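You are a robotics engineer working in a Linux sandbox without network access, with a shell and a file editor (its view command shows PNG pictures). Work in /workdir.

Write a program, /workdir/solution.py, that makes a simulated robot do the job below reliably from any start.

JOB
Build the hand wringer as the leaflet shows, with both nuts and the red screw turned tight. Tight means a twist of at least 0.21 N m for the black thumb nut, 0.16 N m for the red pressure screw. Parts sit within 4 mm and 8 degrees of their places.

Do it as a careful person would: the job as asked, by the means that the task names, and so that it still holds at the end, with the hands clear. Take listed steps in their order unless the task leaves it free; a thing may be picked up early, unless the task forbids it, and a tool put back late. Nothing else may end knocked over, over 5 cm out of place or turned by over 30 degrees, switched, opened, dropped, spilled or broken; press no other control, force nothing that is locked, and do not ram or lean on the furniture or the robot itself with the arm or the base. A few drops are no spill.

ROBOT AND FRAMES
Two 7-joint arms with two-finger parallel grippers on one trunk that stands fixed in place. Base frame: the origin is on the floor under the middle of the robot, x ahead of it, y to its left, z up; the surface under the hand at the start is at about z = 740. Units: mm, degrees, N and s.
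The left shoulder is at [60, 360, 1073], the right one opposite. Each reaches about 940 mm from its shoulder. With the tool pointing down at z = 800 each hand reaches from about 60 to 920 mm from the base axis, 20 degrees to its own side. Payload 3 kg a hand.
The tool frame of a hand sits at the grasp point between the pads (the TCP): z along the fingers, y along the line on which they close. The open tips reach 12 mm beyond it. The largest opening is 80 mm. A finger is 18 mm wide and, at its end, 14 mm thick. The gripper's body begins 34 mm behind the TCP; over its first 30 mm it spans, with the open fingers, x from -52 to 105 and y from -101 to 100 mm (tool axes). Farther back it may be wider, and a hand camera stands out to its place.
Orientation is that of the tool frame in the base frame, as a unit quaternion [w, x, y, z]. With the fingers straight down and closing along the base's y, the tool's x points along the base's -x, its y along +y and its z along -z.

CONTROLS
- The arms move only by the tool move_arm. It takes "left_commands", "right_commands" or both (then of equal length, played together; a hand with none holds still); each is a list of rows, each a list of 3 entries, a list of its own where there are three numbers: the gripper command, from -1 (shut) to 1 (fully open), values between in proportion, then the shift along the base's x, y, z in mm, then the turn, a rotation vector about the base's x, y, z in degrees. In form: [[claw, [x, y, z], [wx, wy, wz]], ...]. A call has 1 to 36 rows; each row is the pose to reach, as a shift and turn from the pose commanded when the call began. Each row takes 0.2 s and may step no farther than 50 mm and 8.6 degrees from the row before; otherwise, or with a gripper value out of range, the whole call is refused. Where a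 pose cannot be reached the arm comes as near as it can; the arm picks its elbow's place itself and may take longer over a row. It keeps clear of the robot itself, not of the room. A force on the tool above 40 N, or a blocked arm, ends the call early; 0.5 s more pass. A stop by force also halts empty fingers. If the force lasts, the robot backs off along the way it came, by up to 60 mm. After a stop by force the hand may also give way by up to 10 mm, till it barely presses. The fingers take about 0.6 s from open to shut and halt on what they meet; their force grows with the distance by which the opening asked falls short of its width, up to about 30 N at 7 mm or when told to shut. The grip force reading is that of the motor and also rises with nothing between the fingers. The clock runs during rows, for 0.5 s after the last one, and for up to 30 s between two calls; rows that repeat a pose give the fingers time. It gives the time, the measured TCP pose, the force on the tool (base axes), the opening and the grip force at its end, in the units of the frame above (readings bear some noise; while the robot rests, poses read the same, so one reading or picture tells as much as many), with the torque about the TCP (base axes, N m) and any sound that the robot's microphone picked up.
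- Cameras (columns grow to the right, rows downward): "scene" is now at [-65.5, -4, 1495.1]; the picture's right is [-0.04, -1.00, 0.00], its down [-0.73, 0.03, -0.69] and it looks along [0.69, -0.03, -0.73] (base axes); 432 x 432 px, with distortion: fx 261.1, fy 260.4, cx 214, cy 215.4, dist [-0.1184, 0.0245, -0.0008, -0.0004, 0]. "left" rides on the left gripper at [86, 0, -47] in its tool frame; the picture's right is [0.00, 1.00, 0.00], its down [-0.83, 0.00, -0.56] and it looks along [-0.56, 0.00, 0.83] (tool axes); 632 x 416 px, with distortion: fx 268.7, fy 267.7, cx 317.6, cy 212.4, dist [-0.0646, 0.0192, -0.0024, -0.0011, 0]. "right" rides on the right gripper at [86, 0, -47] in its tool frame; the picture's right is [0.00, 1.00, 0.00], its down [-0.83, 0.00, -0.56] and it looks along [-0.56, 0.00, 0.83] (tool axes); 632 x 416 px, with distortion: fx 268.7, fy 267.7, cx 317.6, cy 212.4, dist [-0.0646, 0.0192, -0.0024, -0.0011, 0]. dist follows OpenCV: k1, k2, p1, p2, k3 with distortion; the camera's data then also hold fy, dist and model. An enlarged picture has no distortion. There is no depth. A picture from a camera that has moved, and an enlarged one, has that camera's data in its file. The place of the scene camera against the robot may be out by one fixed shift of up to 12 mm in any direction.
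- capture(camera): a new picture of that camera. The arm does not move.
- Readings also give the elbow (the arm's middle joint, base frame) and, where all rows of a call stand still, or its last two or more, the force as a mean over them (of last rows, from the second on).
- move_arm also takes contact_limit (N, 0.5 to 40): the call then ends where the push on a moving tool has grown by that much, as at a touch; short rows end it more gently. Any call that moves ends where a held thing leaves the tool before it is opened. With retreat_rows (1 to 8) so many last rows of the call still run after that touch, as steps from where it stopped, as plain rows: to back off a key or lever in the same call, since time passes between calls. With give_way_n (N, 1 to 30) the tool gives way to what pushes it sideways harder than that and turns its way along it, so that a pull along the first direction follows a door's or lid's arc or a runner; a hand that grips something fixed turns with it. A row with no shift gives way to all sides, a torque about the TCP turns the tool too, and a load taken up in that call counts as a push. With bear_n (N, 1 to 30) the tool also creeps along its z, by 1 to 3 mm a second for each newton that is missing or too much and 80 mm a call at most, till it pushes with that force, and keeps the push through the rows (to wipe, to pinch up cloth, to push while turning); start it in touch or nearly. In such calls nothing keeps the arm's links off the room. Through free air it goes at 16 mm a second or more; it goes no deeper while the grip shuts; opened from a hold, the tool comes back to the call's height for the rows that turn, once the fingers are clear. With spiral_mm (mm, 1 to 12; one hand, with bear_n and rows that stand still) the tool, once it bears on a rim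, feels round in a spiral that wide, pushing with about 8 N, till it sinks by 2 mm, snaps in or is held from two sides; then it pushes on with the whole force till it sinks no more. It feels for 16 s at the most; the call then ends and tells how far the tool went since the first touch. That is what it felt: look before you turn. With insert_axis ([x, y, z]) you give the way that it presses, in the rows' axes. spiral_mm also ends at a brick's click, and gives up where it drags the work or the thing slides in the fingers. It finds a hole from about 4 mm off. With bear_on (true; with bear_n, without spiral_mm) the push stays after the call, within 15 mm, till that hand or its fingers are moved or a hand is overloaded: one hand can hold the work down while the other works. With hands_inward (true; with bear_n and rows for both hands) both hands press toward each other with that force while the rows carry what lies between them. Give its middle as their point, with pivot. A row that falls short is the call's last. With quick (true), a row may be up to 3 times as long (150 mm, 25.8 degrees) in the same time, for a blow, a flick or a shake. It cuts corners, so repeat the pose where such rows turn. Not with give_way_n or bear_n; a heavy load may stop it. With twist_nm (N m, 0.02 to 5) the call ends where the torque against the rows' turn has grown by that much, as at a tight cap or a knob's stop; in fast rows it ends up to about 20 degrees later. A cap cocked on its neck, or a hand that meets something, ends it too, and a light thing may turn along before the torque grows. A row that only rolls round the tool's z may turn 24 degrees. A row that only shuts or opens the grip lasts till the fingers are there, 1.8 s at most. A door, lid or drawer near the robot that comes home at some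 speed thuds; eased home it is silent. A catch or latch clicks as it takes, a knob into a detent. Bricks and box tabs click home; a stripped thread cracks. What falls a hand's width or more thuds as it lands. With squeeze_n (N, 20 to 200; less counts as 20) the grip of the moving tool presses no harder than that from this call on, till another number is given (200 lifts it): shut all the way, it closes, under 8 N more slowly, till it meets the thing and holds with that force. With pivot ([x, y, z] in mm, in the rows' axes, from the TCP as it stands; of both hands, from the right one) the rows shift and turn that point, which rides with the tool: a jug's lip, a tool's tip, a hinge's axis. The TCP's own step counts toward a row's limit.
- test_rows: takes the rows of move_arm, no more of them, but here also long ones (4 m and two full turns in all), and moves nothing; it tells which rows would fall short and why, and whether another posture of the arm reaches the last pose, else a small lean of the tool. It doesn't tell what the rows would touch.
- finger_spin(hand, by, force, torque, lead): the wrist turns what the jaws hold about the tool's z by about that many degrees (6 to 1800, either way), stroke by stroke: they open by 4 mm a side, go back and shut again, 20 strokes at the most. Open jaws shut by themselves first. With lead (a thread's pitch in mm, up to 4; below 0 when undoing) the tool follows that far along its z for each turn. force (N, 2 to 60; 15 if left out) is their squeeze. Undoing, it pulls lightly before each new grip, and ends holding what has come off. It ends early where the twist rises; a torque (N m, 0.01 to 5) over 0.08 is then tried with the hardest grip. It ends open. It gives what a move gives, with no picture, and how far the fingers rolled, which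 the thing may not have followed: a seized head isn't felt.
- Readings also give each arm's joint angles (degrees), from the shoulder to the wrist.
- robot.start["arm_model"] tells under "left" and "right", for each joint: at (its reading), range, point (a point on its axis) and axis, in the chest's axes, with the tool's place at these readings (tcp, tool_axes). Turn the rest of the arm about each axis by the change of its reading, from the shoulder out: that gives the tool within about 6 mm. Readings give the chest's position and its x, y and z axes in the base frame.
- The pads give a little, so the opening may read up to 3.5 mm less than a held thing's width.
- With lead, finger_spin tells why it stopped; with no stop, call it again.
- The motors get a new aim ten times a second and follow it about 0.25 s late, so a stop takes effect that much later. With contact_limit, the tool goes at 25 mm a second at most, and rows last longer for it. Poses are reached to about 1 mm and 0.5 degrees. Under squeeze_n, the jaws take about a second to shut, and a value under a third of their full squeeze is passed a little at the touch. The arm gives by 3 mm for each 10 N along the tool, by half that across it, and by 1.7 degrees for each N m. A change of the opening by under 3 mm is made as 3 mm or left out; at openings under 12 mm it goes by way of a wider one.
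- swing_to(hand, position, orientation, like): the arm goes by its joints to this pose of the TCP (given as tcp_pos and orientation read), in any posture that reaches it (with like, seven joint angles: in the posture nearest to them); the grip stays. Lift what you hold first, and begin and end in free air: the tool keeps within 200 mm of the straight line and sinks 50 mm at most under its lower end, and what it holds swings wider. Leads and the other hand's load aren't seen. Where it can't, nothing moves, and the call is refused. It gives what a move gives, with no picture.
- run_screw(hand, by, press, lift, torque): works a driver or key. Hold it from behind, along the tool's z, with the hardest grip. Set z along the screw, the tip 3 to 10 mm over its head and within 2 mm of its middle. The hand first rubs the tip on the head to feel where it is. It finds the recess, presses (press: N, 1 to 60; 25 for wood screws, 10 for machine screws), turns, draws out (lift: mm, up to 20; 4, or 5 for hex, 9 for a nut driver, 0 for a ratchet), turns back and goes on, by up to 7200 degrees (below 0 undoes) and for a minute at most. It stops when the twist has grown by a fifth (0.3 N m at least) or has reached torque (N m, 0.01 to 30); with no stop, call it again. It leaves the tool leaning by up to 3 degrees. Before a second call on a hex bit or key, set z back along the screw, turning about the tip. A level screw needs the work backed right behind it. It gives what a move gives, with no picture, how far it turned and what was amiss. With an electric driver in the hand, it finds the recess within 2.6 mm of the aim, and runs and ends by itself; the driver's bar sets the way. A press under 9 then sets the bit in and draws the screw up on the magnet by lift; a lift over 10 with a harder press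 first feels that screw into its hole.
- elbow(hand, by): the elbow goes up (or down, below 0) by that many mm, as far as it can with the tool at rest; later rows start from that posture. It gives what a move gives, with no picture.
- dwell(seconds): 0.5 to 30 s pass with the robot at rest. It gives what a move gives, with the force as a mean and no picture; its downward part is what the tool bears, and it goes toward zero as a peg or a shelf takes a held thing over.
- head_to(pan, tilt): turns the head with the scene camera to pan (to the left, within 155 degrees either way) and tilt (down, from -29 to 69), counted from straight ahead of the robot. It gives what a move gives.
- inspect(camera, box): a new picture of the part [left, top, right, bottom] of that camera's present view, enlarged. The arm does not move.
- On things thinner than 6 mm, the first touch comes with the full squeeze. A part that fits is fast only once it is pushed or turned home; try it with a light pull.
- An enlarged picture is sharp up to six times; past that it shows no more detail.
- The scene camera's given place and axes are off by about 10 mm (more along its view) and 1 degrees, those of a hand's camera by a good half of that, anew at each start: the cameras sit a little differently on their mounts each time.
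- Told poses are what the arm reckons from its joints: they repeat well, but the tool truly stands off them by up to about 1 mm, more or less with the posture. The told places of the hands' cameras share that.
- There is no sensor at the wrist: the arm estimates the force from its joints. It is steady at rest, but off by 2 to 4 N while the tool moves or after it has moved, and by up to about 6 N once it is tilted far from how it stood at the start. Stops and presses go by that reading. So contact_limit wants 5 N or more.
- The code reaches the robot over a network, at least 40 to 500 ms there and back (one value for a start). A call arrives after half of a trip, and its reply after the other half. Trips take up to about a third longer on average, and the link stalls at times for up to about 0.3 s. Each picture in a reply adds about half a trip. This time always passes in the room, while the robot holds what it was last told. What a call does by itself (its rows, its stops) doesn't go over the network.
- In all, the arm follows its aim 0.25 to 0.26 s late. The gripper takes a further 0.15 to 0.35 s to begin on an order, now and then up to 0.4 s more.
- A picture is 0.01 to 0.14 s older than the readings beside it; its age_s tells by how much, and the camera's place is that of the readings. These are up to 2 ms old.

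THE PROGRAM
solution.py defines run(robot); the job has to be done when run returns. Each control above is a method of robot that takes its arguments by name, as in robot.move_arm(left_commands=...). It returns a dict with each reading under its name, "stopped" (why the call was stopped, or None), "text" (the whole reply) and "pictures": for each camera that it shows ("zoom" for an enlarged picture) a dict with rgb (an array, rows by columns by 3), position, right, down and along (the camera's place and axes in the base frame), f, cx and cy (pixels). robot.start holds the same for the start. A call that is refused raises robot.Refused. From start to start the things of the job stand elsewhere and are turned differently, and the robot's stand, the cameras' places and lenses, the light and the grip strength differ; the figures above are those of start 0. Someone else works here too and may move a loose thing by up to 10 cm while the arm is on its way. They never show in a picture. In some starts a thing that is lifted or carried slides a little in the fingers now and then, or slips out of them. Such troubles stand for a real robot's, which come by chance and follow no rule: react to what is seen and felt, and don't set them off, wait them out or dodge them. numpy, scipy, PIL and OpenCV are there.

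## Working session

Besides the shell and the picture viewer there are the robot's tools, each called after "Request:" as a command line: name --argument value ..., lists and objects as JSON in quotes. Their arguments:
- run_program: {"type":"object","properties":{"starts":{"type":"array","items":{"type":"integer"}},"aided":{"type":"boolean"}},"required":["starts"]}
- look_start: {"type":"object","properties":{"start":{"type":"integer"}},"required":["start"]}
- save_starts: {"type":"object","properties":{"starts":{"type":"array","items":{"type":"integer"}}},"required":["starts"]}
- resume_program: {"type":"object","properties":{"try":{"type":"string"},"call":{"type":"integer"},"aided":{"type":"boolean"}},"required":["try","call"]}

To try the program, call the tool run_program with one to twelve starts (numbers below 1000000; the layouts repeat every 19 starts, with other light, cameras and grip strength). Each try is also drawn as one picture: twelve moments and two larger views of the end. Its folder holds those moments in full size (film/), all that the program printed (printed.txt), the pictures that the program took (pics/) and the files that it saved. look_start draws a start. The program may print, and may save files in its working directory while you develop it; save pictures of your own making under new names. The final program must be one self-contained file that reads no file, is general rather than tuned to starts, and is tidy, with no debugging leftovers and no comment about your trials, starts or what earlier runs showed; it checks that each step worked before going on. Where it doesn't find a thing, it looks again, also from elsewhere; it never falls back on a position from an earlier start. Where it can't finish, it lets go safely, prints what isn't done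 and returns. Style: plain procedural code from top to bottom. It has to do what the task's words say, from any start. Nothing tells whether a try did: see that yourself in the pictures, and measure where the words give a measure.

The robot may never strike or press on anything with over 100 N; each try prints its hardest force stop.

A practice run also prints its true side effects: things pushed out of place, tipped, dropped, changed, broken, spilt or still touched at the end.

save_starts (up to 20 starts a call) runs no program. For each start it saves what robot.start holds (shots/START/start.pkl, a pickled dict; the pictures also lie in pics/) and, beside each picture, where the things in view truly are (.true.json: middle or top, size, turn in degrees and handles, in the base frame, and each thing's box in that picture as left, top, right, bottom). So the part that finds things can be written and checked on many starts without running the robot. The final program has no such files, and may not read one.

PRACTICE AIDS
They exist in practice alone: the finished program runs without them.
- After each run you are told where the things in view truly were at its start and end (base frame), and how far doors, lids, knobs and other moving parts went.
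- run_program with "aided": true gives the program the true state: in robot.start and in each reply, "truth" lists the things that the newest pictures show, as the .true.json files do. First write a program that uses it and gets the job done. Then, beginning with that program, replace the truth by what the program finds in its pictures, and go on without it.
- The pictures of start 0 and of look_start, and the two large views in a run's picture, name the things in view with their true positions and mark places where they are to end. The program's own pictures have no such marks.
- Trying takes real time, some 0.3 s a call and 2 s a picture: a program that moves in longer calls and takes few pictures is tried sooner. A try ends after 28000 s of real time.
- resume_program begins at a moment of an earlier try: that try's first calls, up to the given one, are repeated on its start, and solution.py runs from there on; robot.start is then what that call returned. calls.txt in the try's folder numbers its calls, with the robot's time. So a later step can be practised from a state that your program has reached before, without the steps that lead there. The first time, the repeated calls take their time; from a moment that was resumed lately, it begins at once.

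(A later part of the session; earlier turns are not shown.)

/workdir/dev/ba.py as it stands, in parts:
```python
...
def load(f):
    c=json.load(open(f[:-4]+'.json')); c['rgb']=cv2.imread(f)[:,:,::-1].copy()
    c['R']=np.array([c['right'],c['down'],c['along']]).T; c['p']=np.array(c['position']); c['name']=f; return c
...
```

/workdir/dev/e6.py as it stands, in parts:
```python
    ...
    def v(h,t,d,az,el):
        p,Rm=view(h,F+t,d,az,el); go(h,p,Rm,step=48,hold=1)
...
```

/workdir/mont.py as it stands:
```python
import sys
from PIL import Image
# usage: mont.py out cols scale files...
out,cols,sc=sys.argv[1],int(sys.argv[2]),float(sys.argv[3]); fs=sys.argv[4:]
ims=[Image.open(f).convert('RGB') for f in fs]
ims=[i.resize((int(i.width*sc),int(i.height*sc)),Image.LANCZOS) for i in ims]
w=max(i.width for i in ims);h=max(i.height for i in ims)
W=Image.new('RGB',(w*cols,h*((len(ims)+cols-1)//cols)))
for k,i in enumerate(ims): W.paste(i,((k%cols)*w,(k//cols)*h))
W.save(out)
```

View /tmp/a.png

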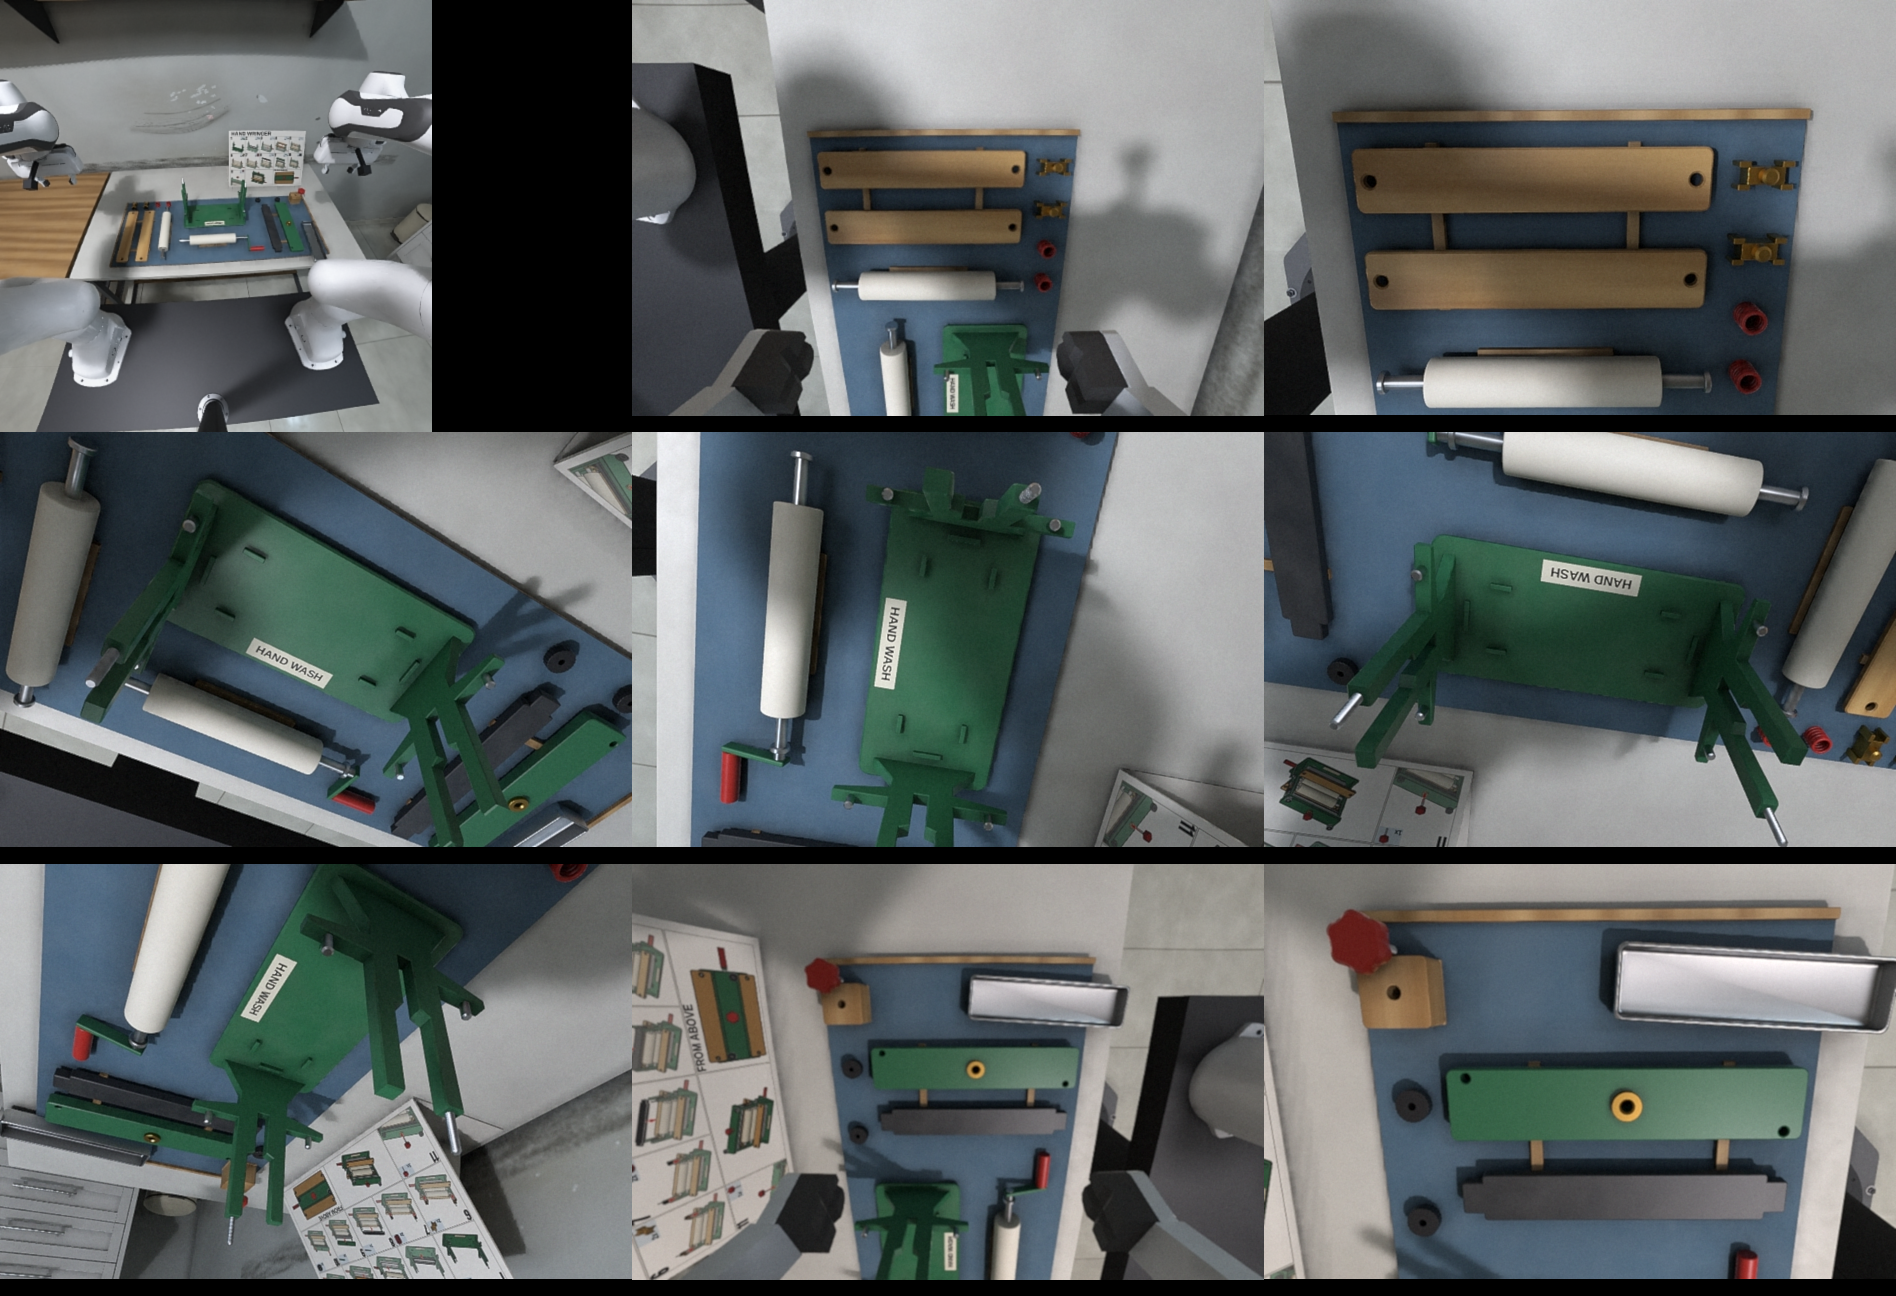

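```bash
cd /workdir && python3 mont.py /tmp/a.png 4 0.75 $(for s in 9 14 16 11 7; do echo runs/014_start$s/pics/008_zoom.png runs/014_start$s/pics/025_zoom.png; done)
```

```text
(no output)
```

View /tmp/a.png

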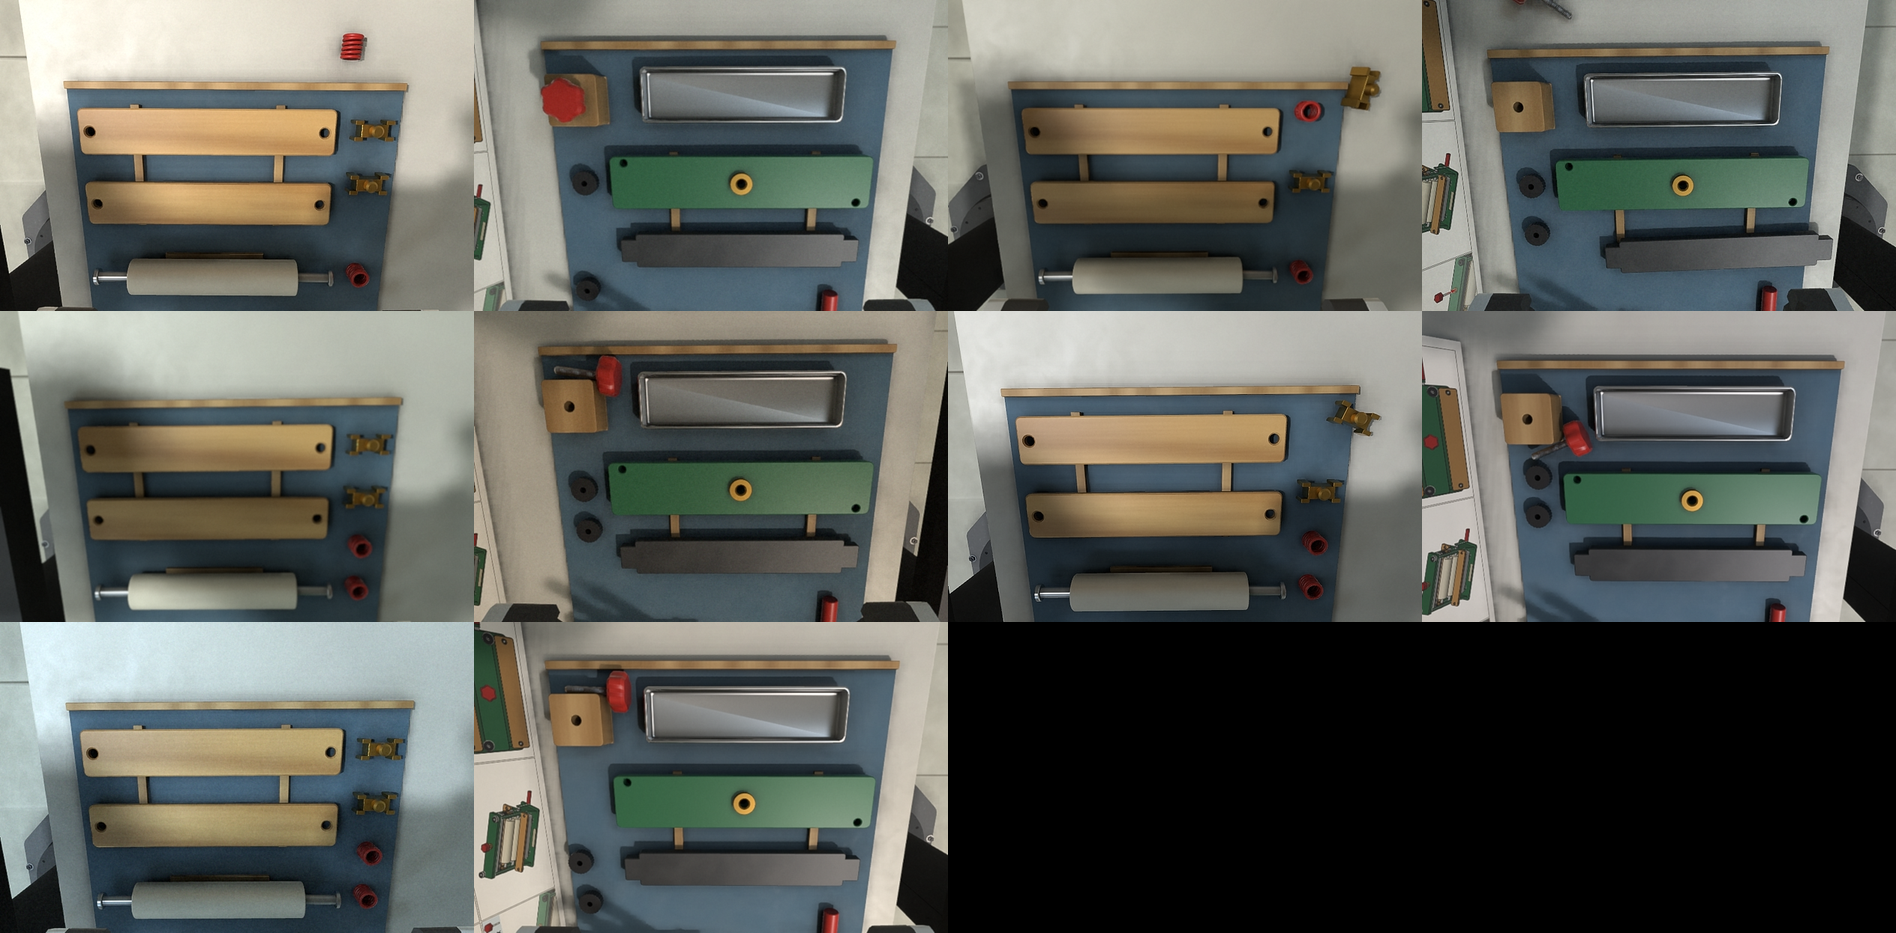

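```bash
cd /workdir && python3 -c "
import pickle,numpy as np
F,D=pickle.load(open('runs/014_start14/data.pkl','rb'))
print(F)
for t in D[0]['truth']: print(t)
print(D[1]['state'].keys()); print({k:(v if k!='rgb' else v.shape) for k,v in D[1]['pic'].items()}); print({k:(v if k!='rgb' else v.shape) for k,v in D[2]['pic'].items()})
s=pickle.load(open('shots/0/start.pkl','rb')); print(s['arm_model']); print(s.keys())
F,D=pickle.load(open('runs/014_start16/data.pkl','rb'))
from PIL import Image
k=0
for d in D:
    if d['tag']=='arm': Image.fromarray(d['pic']['rgb']).save('/tmp/arm%d.png'%k); k+=1
print(k)
"; python3 mont.py /tmp/a.png 4 0.75 /tmp/arm?.png
```

```text
[615.   0.   0.]
{'name': 'drip gutter', 'centre': [525.0, -435.0, 761.0], 'size': [210.0, 56.0, 24.0], 'yaw': 0.0, 'tilt': 0, 'foot_top_z': [749.0, 773.0]}
{'name': 'crank roller', 'centre': [444.0, -22.0, 765.0], 'size': [356.0, 42.0, 85.0], 'yaw': -90.0, 'tilt': 78, 'foot_top_z': [736.0, 795.0]}
{'name': 'plain roller', 'centre': [525.0, 226.0, 770.0], 'size': [282.0, 42.0, 42.0], 'yaw': 0.0, 'tilt': 2, 'foot_top_z': [748.0, 792.0]}
{'name': 'bearing block', 'centre': [751.0, 443.0, 758.0], 'size': [22.0, 42.0, 30.0], 'yaw': 169.0, 'tilt': 27, 'foot_top_z': [740.0, 777.0]}
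{'name': 'red spring', 'centre': [690.0, 419.0, 761.0], 'size': [22.0, 21.0, 24.0], 'yaw': 163.0, 'tilt': 0, 'foot_top_z': [749.0, 773.0]}
{'name': 'apron board', 'centre': [520.0, 315.0, 759.0], 'size': [280.0, 50.0, 9.0], 'yaw': 0.0, 'tilt': 0, 'foot_top_z': [755.0, 764.0]}
{'name': 'bearing block', 'centre': [700.0, 340.0, 764.0], 'size': [22.0, 42.0, 30.0], 'yaw': -90.0, 'tilt': 0, 'foot_top_z': [749.0, 779.0]}
{'name': 'red spring', 'centre': [700.0, 225.0, 761.0], 'size': [22.0, 21.0, 24.0], 'yaw': -90.0, 'tilt': 0, 'foot_top_z': [749.0, 773.0]}
{'name': 'apron board', 'centre': [520.0, 397.0, 759.0], 'size': [280.0, 50.0, 9.0], 'yaw': 0.0, 'tilt': 0, 'foot_top_z': [755.0, 764.0]}
{'name': 'black pressure beam', 'centre': [480.0, -254.0, 761.0], 'size': [276.0, 42.0, 13.0], 'yaw': -178.0, 'tilt': 0, 'foot_top_z': [755.0, 768.0]}
{'name': 'green top bar', 'centre': [525.0, -342.0, 766.0], 'size': [286.0, 59.0, 22.0], 'yaw': 0.0, 'tilt': 0, 'foot_top_z': [755.0, 777.0]}
{'name': 'black thumb nut', 'centre': [700.0, -280.0, 756.0], 'size': [28.0, 28.0, 15.0], 'yaw': -90.0, 'tilt': 0, 'foot_top_z': [749.0, 764.0]}
{'name': 'black thumb nut', 'centre': [700.0, -340.0, 756.0], 'size': [28.0, 28.0, 15.0], 'yaw': -90.0, 'tilt': 0, 'foot_top_z': [749.0, 764.0]}
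{'name': 'red pressure screw', 'centre': [670.0, -539.0, 753.0], 'size': [40.0, 40.0, 63.0], 'yaw': -8.0, 'tilt': 71, 'foot_top_z': [722.0, 785.0]}
{'name': 'screw holder', 'centre': [695.0, -430.0, 769.0], 'size': [50.0, 50.0, 40.0], 'yaw': -90.0, 'tilt': 0, 'foot_top_z': [749.0, 789.0]}
dict_keys(['stopped', 'text', 'time_s', 'left_tcp_pos', 'left_orientation', 'left_contact_force', 'left_moment', 'left_opening', 'left_grip_force', 'left_joint angles', 'left_elbow', 'right_tcp_pos', 'right_orientation', 'right_contact_force', 'right_moment', 'right_opening', 'right_grip_force', 'right_joint angles', 'right_elbow', "left joints allow a turn about the tool's z of", 'chest position', 'chest axes', 'head pan, tilt'])
{'position': array([ 555.3,  433.3, 1142.1]), 'right': array([ 1.0e+00, -5.1e-03, -3.0e-04]), 'down': array([-0.0048, -0.9657,  0.2597]), 'along': array([-0.0016, -0.2597, -0.9657]), 'f': 268.7, 'cx': 317.6, 'cy': 212.4, 'fy': 267.7, 'dist': array([-0.0646,  0.0192, -0.0024, -0.0011,  0.    ]), 'model': 'radial', 'age_s': 0.096, 'rgb': (416, 632, 3)}
{'position': array([ 555.2,  433.4, 1142. ]), 'right': array([ 1.0e+00, -4.4e-03, -2.0e-04]), 'down': array([-0.0041, -0.9657,  0.2599]), 'along': array([-0.0013, -0.2599, -0.9657]), 'f': 461.9, 'cx': 317.9, 'cy': 254.1, 'age_s': 0.066, 'rgb': (415, 632, 3)}
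{'left': {'at': [8.07, 4.76, 4.14, 106.84, -0.37, 68.42, 12.44], 'range': [[-164.0, 164.0], [-99.0, 99.0], [-164.0, 164.0], [6.0, 174.0], [-164.0, 164.0], [-33.0, 179.0], [-209.0, 119.0]], 'point': [[60.0, 360.0, 0.0], [60.0, 360.0, 0.0], [86.0, 356.3, 314.9], [166.3, 338.9, 308.1], [544.9, 256.7, 243.5], [544.9, 256.7, 243.5], [630.9, 237.9, 136.5]], 'axis': [[0.0, 0.0, -1.0], [0.1404, 0.9901, 0.0], [-0.0821, 0.0116, -0.9966], [0.2113, 0.9774, -0.006], [-0.9084, 0.1986, 0.3679], [0.2136, 0.9769, 0.0], [0.0001, 0.0, 1.0]], 'slides': [False, False, False, False, False, False, False], 'tcp': [630.8, 237.9, 36.5], 'tool_axes': [[-1.0, -0.0018, 0.0001], [-0.0018, 1.0, 0.0], [-0.0001, 0.0, -1.0]]}, 'right': {'at': [1.32, -4.42, 1.91, 120.7, 0.18, 63.71, 3.11], 'range': [[-164.0, 164.0], [-99.0, 99.0], [-164.0, 164.0], [6.0, 174.0], [-164.0, 164.0], [-33.0, 179.0], [-209.0, 119.0]], 'point': [[60.0, -360.0, 0.0], [60.0, -360.0, 0.0], [35.6, -360.6, 315.1], [117.7, -355.9, 321.4], [498.0, -334.7, 225.4], [498.0, -334.7, 225.4], [585.9, -329.9, 118.4]], 'axis': [[0.0, 0.0, 1.0], [-0.023, 0.9997, 0.0], [-0.0771, -0.0018, 0.997], [-0.0563, 0.9984, -0.0026], [0.8953, 0.0493, -0.4427], [-0.0549, 0.9985, 0.0002], [0.0003, 0.0002, -1.0]], 'slides': [False, False, False, False, False, False, False], 'tcp': [585.9, -329.8, 18.4], 'tool_axes': [[-1.0, -0.0006, -0.0003], [-0.0006, 1.0, 0.0002], [0.0003, 0.0002, -1.0]]}}
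dict_keys(['stopped', 'text', 'time_s', 'left_tcp_pos', 'left_orientation', 'left_contact_force', 'left_moment', 'left_opening', 'left_grip_force', 'left_joint angles', 'left_elbow', 'right_tcp_pos', 'right_orientation', 'right_contact_force', 'right_moment', 'right_opening', 'right_grip_force', 'right_joint angles', 'right_elbow', 'chest position', 'chest axes', 'head pan, tilt', 'pictures', 'arm_model'])
8
```

View /tmp/a.png

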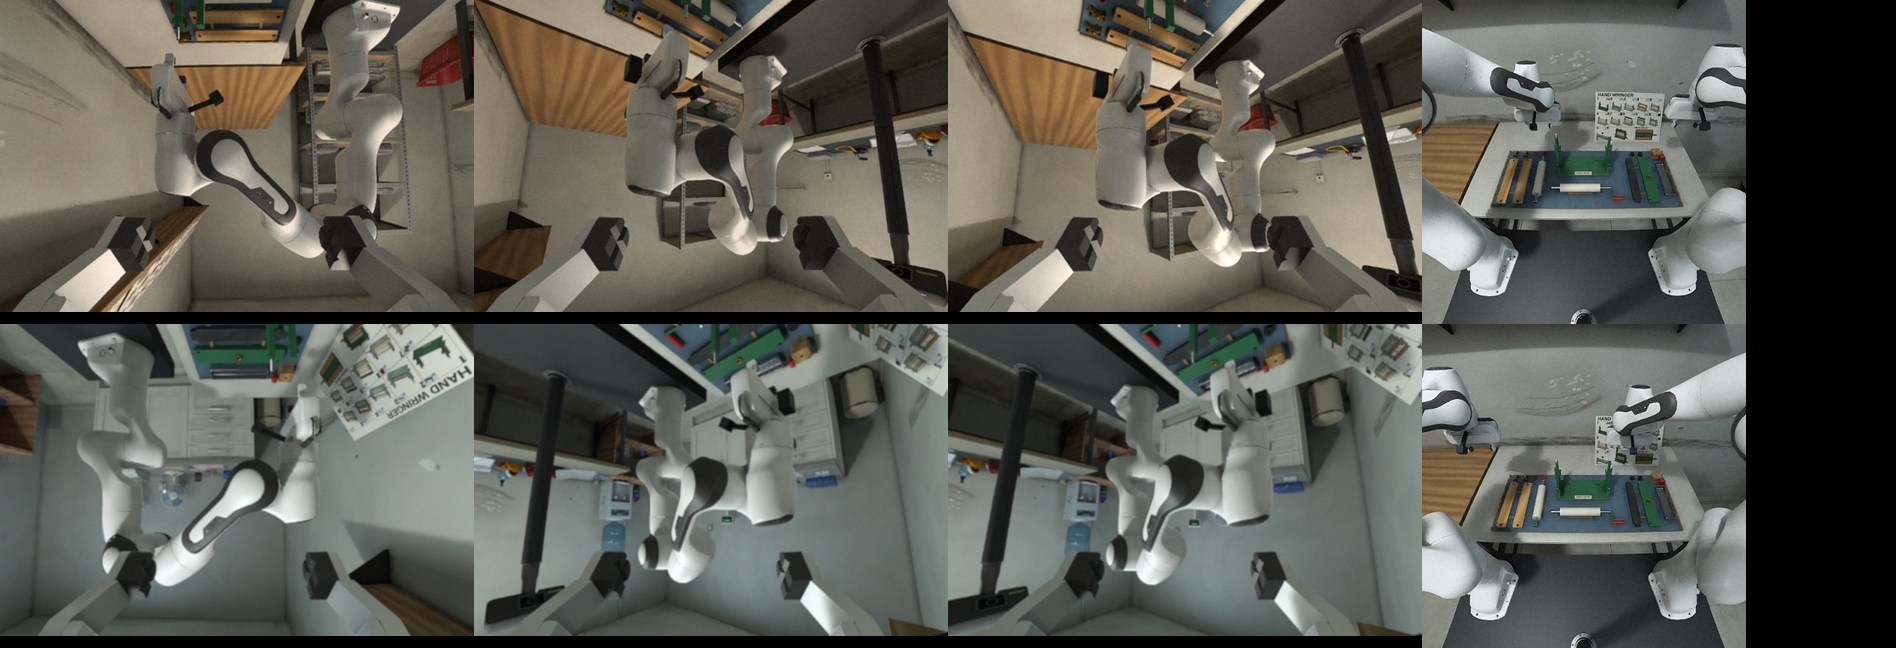

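```bash
cd /workdir && cat runs/014_start16/printed.txt | cut -c1-260 | head; cat > /tmp/sw.py <<'E'
import pickle,numpy as np
from scipy.spatial.transform import Rotation as Rot
for s in (4,9,11):
    F,D=pickle.load(open(f'runs/014_start{s}/data.pkl','rb')); last=None
    for d in D:
        h=d['cam']
        if h=='scene': continue
        st=d['state']; q=st[h+'_joint angles']
        if last is not None and np.allclose(q,last): continue
        last=q
        o=st[h+'_orientation']; R=Rot.from_quat([*o[1:],o[0]]).as_matrix()
        print(s,h,np.round(st[h+'_tcp_pos']),R[:,2].round(2),np.round(q),st[h+'_elbow'])
E
python3 /tmp/sw.py; for s in 0 1 2 3 5 8; do python3 -c "
import pickle;s=pickle.load(open('shots/$s/start.pkl','rb'));print(s['left_tcp_pos'],s['right_tcp_pos'],s['left_joint angles'],s['right_joint angles'],s['chest position'],s['head pan, tilt'])"; done
```

```text
right to [ 644.6  -67.7 1307.1] err [-10.4  -3.5  -2.2] [ 0.4  0.  -2.2] None [-0.9, 0.2, 1.0] [163.2, -55.5, -92.5, 42.0, -13.7, 111.4, -77.9] 52.3
right to [ 420.   -71.5 1444.7] err [ 188.6   -5.1 -147. ] [21.5  8.7 32.6] stopped in row 3 (right hand): the arm was blocked; the commanded pose is now the measured one [-1.9, -1.4, 2.9] [148.7, -52.0, -87.6, 63.0, -11.2, 101.3, -72.5] 54.5
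left to [ 644.6   67.7 1307.1] err [-10.5   4.8  -1.9] [-0.2 -0.2  2. ] None [0.3, 0.1, -0.8] [163.4, -55.5, -92.6, 41.6, -13.9, 111.7, -78.0] 67.3
left to [ 420.    71.5 1444.7] err [ 201.2    0.7 -132.8] [-23.    8.3 -35. ] stopped in row 2 (left hand): the arm was blocked; the commanded pose is now the measured one [-0.4, -0.5, -0.7] [157.4, -53.4, -90.3, 50.5, -12.4, 107.5, -74.7] 68.6
4 left [ 504.  318. 1069.] [ 0.    0.33 -0.94] [ 22. -15. -10. 135. -23.  66. -66.] [61.9, 374.1, 1399.0]
4 left [ 668.   10. 1099.] [-0.01 -0.   -1.  ] [  31.   29.   -2.   74.    1.   78. -121.] [252.9, 247.1, 1310.9]
4 left [ 560.  -22. 1126.] [-0.05  0.32 -0.94] [ 48.  24.  -9.  76.  -9.  94. -40.] [205.1, 217.1, 1329.0]
4 left [ 469.  -68. 1108.] [-0.07 -0.02 -1.  ] [ 56.   8. -11. 103.   6.  72.  53.] [142.0, 268.0, 1375.0]
4 left [ 444.  159. 1084.] [ 0.21 -0.35 -0.91] [ 58. -36. -34. 153. -10.  37. -28.] [31.1, 493.0, 1369.9]
4 left [ 465.  280. 1050.] [-0.01 -0.   -1.  ] [ 35. -24. -23. 144. -10.  58.  20.] [31.1, 419.1, 1393.1]
4 right [ 505. -417. 1069.] [ 0.   -0.33 -0.94] [  5. -17.  -6. 138. -24.  61. -78.] [48.1, -369.1, 1398.9]
4 right [ 669. -110. 1098.] [-0.02  0.01 -1.  ] [  18.   19.    5.   89.   -1.   73. -127.] [230.0, -297.9, 1345.0]
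4 right [ 560.  -77. 1125.] [-0.06 -0.32 -0.94] [ 32.  11.   2.  95. -14.  88. -43.] [179.1, -282.0, 1367.0]
4 right [ 468.  -32. 1109.] [-0.07  0.02 -1.  ] [ 34.  -4.   3. 117.   4.  70.  46.] [107.0, -322.9, 1394.0]
4 right [ 445. -259. 1084.] [ 0.2   0.35 -0.92] [ 38. -40. -29. 156.  -1.  44. -47.] [-31.0, -481.0, 1361.9]
4 right [ 464. -380. 1051.] [-0.01 -0.   -1.  ] [ 14. -24. -16. 146.  -8.  58.   3.] [9.2, -396.1, 1394.0]
9 left [ 505.  418. 1069.] [ 0.    0.33 -0.94] [ 11. -17. -12. 138. -26.  62. -76.] [48.1, 379.1, 1399.1]
9 left [ 669.  109. 1099.] [-0.02 -0.   -1.  ] [  23.   19.   -1.   88.    1.   73. -128.] [228.0, 290.1, 1343.9]
9 left [ 560.   78. 1125.] [-0.05  0.33 -0.94] [ 37.  11.  -3.  95. -13.  88. -44.] [176.0, 277.9, 1367.0]
9 left [ 469.   33. 1109.] [-0.07 -0.01 -1.  ] [ 40.  -4.  -2. 117.   3.  70.  47.] [108.0, 324.0, 1394.0]
9 left [ 444.  259. 1084.] [ 0.2  -0.35 -0.91] [ 44. -42. -35. 156.  -8.  44. -42.] [-24.0, 507.0, 1352.0]
9 left [ 465.  380. 1049.] [-0.  0. -1.] [ 21. -25. -22. 146. -11.  58.   7.] [10.0, 412.9, 1391.0]
9 right [ 505. -317. 1069.] [ 0.   -0.33 -0.94] [ 18. -15.  -5. 135. -22.  66. -67.] [60.8, -367.0, 1400.2]
9 right [ 668.  -10. 1099.] [-0.02  0.01 -1.  ] [  25.   29.    6.   74.   -2.   78. -119.] [259.0, -257.2, 1311.1]
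9 right [ 561.   22. 1125.] [-0.06 -0.33 -0.94] [ 43.  24.  -1.  76. -12.  95. -38.] [212.1, -223.0, 1328.0]
9 right [ 469.   67. 1109.] [-0.07  0.02 -1.  ] [ 52.   7.  -7. 103.   5.  72.  53.] [143.0, -270.1, 1376.0]
9 right [ 445. -159. 1084.] [ 0.2   0.35 -0.92] [ 52. -33. -28. 153.  -3.  37. -32.] [21.9, -472.9, 1376.9]
9 right [ 464. -280. 1050.] [-0. -0. -1.] [ 30. -23. -18. 145.  -9.  58.  18.] [26.9, -408.0, 1393.9]
11 left [ 504.  417. 1068.] [-0.    0.33 -0.94] [ 11. -17. -11. 138. -26.  62. -76.] [48.0, 379.0, 1399.1]
11 left [ 669.  110. 1099.] [-0.01 -0.01 -1.  ] [  23.   19.   -1.   88.    1.   73. -128.] [228.0, 290.9, 1345.0]
11 left [ 560.   77. 1126.] [-0.06  0.33 -0.94] [ 37.  11.  -3.  94. -13.  88. -44.] [175.6, 277.0, 1367.0]
11 left [ 469.   33. 1109.] [-0.07 -0.01 -1.  ] [ 39.  -4.  -2. 117.   3.  70.  46.] [108.0, 324.0, 1394.0]
11 left [ 444.  259. 1083.] [ 0.21 -0.35 -0.91] [ 44. -42. -34. 156.  -8.  44. -42.] [-24.9, 506.1, 1351.8]
11 left [ 465.  380. 1050.] [ 0.  0. -1.] [ 20. -25. -22. 146. -11.  58.   6.] [9.1, 411.9, 1391.0]
11 right [ 505. -317. 1069.] [ 0.   -0.33 -0.94] [ 16. -15.  -3. 135. -22.  66. -67.] [61.0, -364.0, 1400.1]
11 right [ 668.  -11. 1100.] [-0.02  0.01 -1.  ] [  24.   28.    8.   74.   -3.   78. -119.] [259.0, -260.0, 1312.0]
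11 right [ 560.   23. 1125.] [-0.06 -0.33 -0.94] [ 41.  24.   0.  76. -12.  96. -38.] [214.2, -225.1, 1327.0]
11 right [ 470.   67. 1108.] [-0.07  0.02 -1.  ] [ 48.   8.  -3. 103.   4.  72.  54.] [146.0, -272.0, 1376.0]
11 right [ 444. -159. 1084.] [ 0.21  0.34 -0.92] [ 51. -33. -26. 153.  -2.  37. -33.] [18.1, -467.9, 1378.0]
11 right [ 464. -281. 1050.] [ 0.    0.01 -1.  ] [ 29. -23. -17. 145.  -8.  57.  17.] [26.1, -406.2, 1395.1]
[630.9, 238.1, 1109.7] [586.2, -329.6, 1091.6] [8.1, 4.8, 4.1, 106.8, -0.4, 68.4, 12.4] [1.3, -4.4, 1.9, 120.7, 0.2, 63.7, 3.1] [-0.1, 0.1, 1073.0] [-2.4, 46.6]
[593.7, 183.8, 1067.9] [568.5, -293.3, 1112.6] [12.4, 2.7, 6.0, 115.7, -0.3, 61.6, 18.6] [4.1, -7.6, 3.2, 121.1, 0.5, 66.4, 7.1] [-0.1, 0.1, 1073.0] [-0.7, 51.5]
[407.1, 54.4, 1085.8] [544.9, -360.9, 1063.7] [31.8, -15.4, 9.0, 133.1, 2.7, 62.2, 39.3] [-0.3, -10.2, 0.2, 131.3, 0.0, 58.9, -0.2] [0.2, -0.2, 1073.0] [-5.6, 53.0]
[639.7, 192.2, 1072.4] [581.6, -375.0, 1067.2] [11.3, 9.6, 5.2, 106.1, -0.9, 64.4, 16.8] [-2.1, -4.1, 0.4, 124.0, 0.0, 60.1, -1.7] [-0.2, -0.0, 1073.1] [-2.7, 53.1]
[638.8, 228.0, 1099.5] [561.6, -289.5, 1120.7] [7.2, 6.8, 5.9, 105.7, -0.8, 67.5, 13.4] [4.4, -9.0, 3.4, 121.5, 0.6, 67.5, 7.8] [0.1, 0.2, 1073.0] [-2.2, 63.3]
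[547.5, 280.6, 1112.6] [671.5, -134.2, 1072.3] [5.6, -10.9, 3.4, 124.7, 0.7, 66.2, 8.8] [16.1, 18.2, 4.8, 94.0, -1.7, 67.9, 21.3] [-0.1, -0.0, 1073.1] [6.4, 47.6]
```

```bash
cd /workdir && ls runs/004_start1/pics runs/005_start5/pics runs/006_start5/pics | grep png | tr '\n' ' '; python3 mont.py /tmp/a.png 5 0.6 $(ls runs/004_start1/pics/*.png | grep -v 000_)
```

```text
000_left.png 000_right.png 000_scene.png 007_left.png 008_zoom.png 009_zoom.png 010_zoom.png 011_zoom.png 012_zoom.png 017_left.png 018_zoom.png 019_zoom.png 020_zoom.png 022_zoom.png 027_left.png 028_zoom.png 029_zoom.png 030_zoom.png 035_left.png 036_zoom.png 037_zoom.png 038_zoom.png 043_left.png 044_zoom.png 045_zoom.png 046_zoom.png 047_zoom.png 052_left.png 053_zoom.png 054_zoom.png 055_zoom.png 061_left.png 062_zoom.png 063_zoom.png 064_zoom.png 069_left.png 070_zoom.png 075_left.png 076_zoom.png 077_zoom.png 078_zoom.png 000_left.png 000_right.png 000_scene.png 007_right.png 008_zoom.png 009_zoom.png 010_zoom.png 011_zoom.png 012_zoom.png 017_right.png 018_zoom.png 019_zoom.png 020_zoom.png 021_zoom.png 026_right.png 027_zoom.png 028_zoom.png 029_zoom.png 034_right.png 035_zoom.png 036_zoom.png 041_right.png 042_zoom.png 043_zoom.png 044_zoom.png 049_right.png 050_zoom.png 051_zoom.png 056_right.png 057_zoom.png 058_zoom.png 059_zoom.png 000_left.png 000_right.png 000_scene.png 004_right.png 005_zoom.png 006_zoom.png 008_zoom.png 009_zoom.png 012_zoom.png 013_left.png 
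```

View /tmp/a.png

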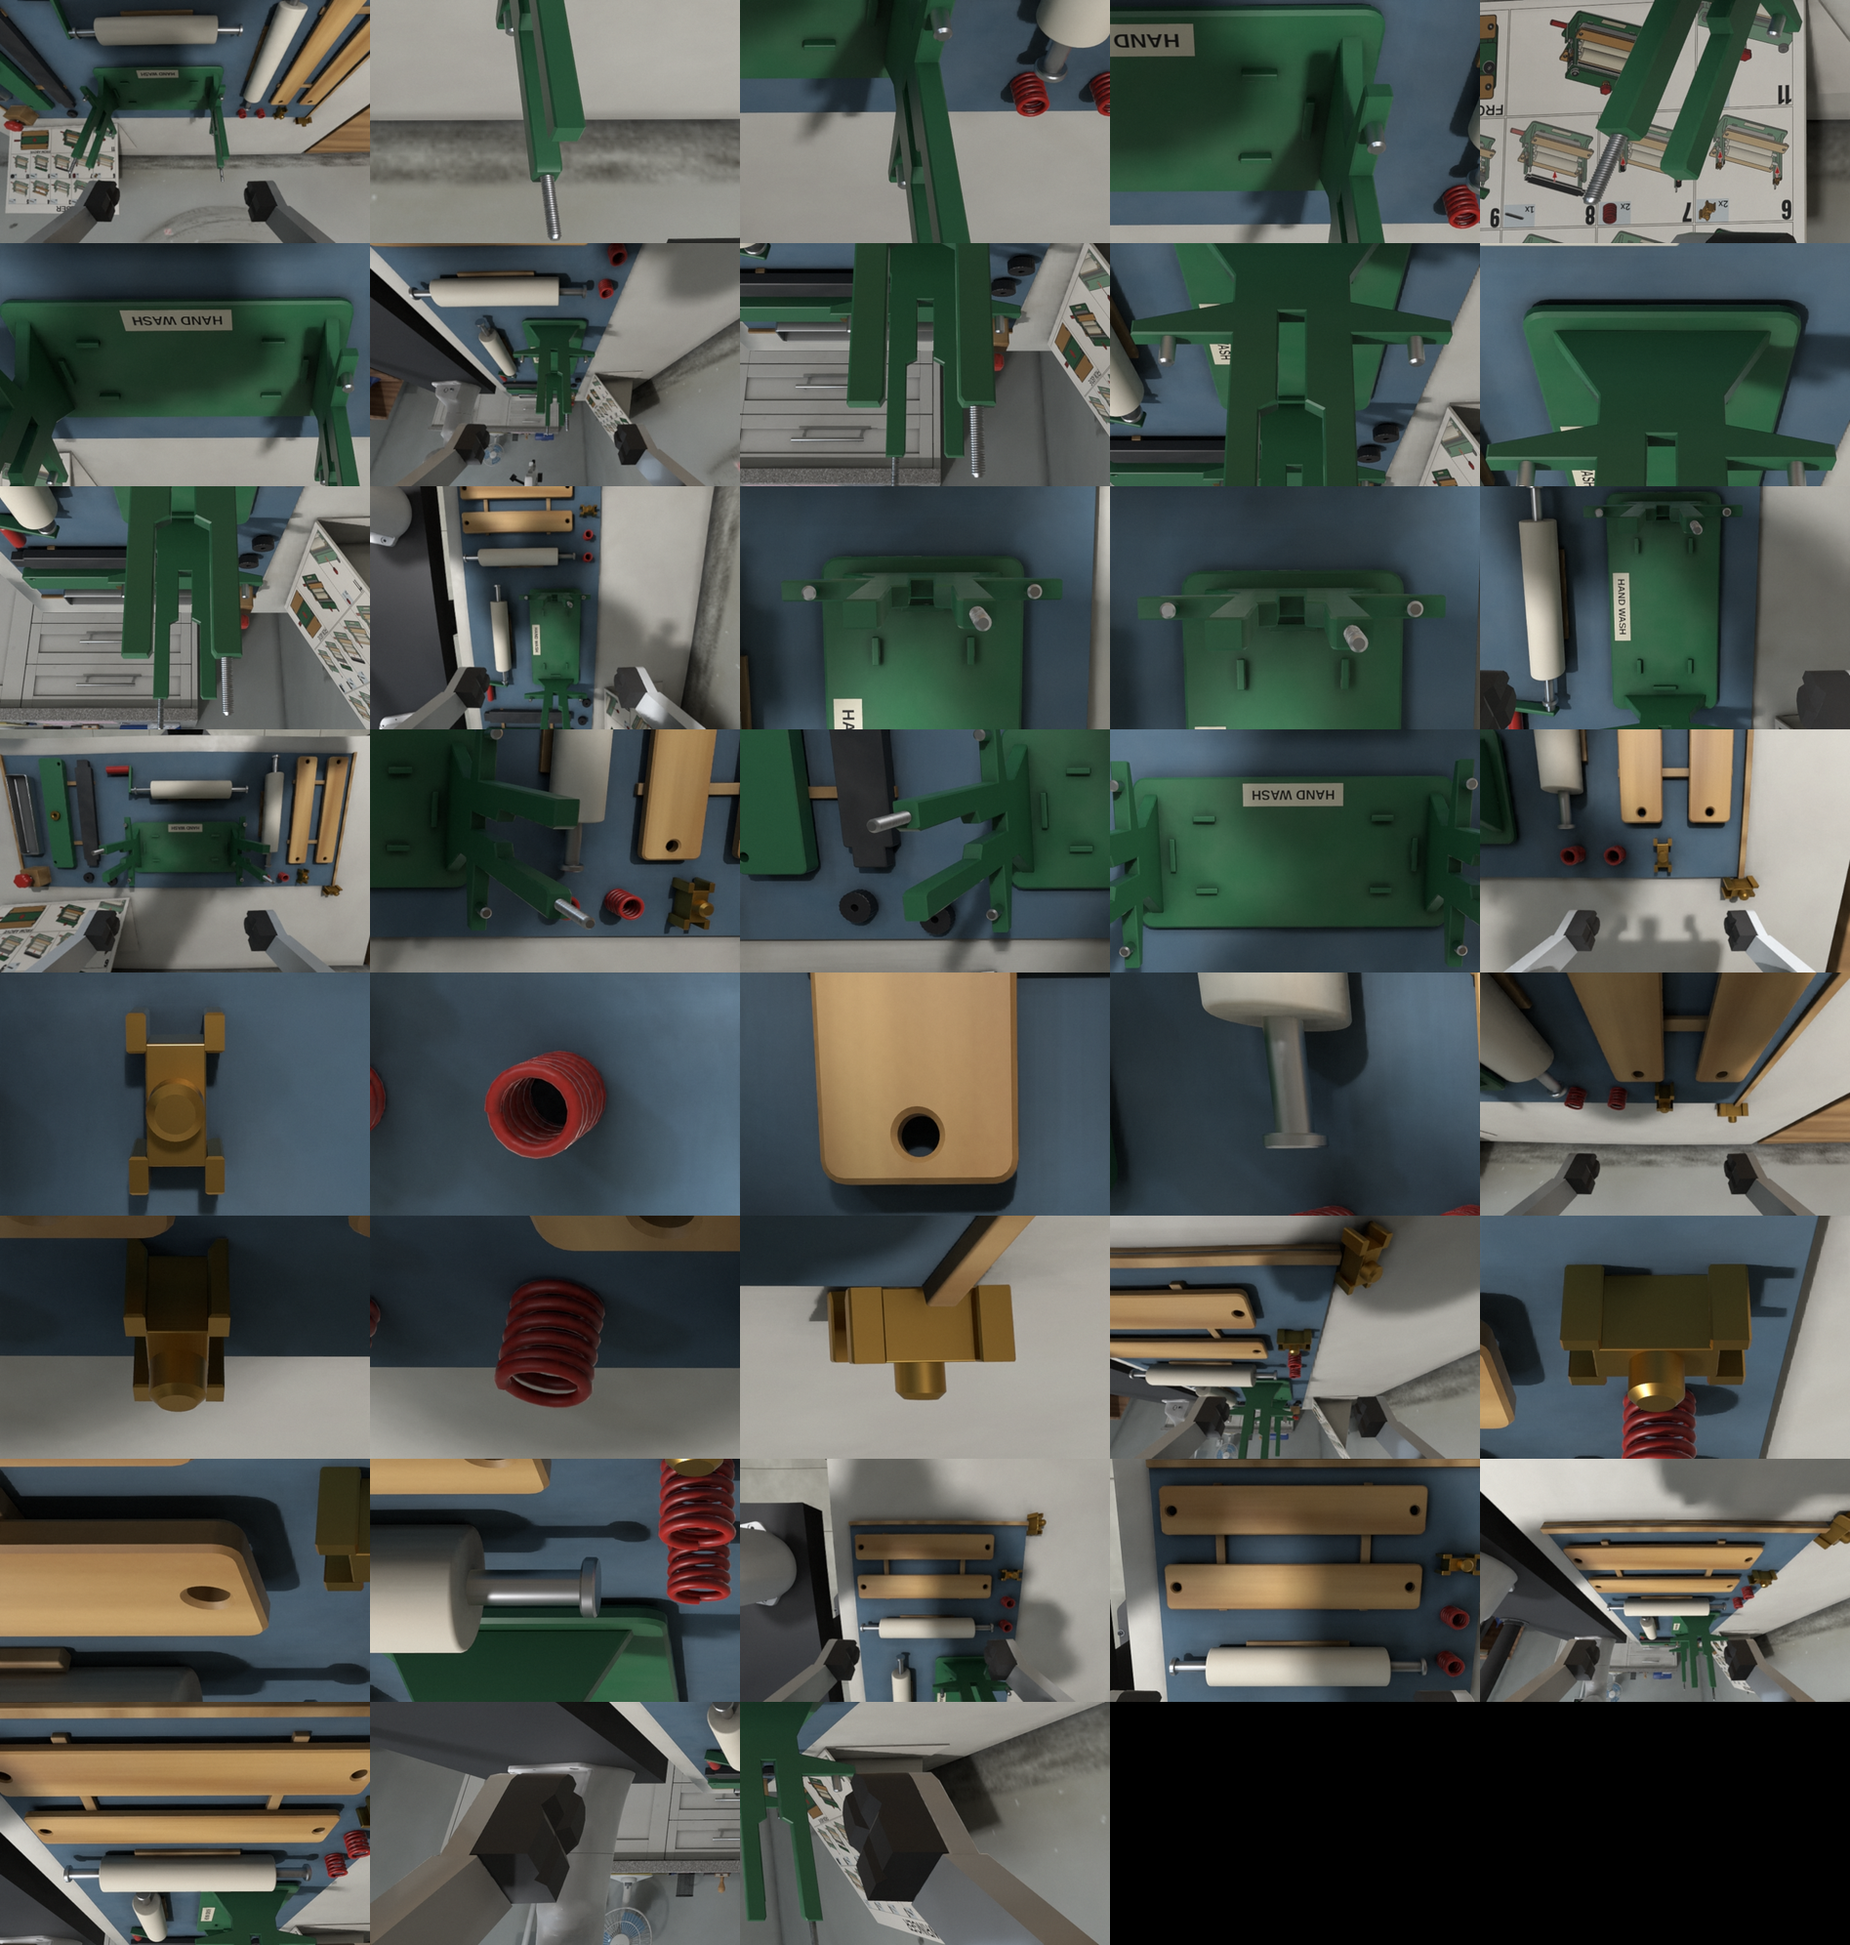

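```bash
cd /workdir && python3 mont.py /tmp/a.png 5 0.6 $(ls runs/005_start5/pics/*zoom.png runs/006_start5/pics/*zoom.png| grep -v 000_)
```

```text
(no output)
```

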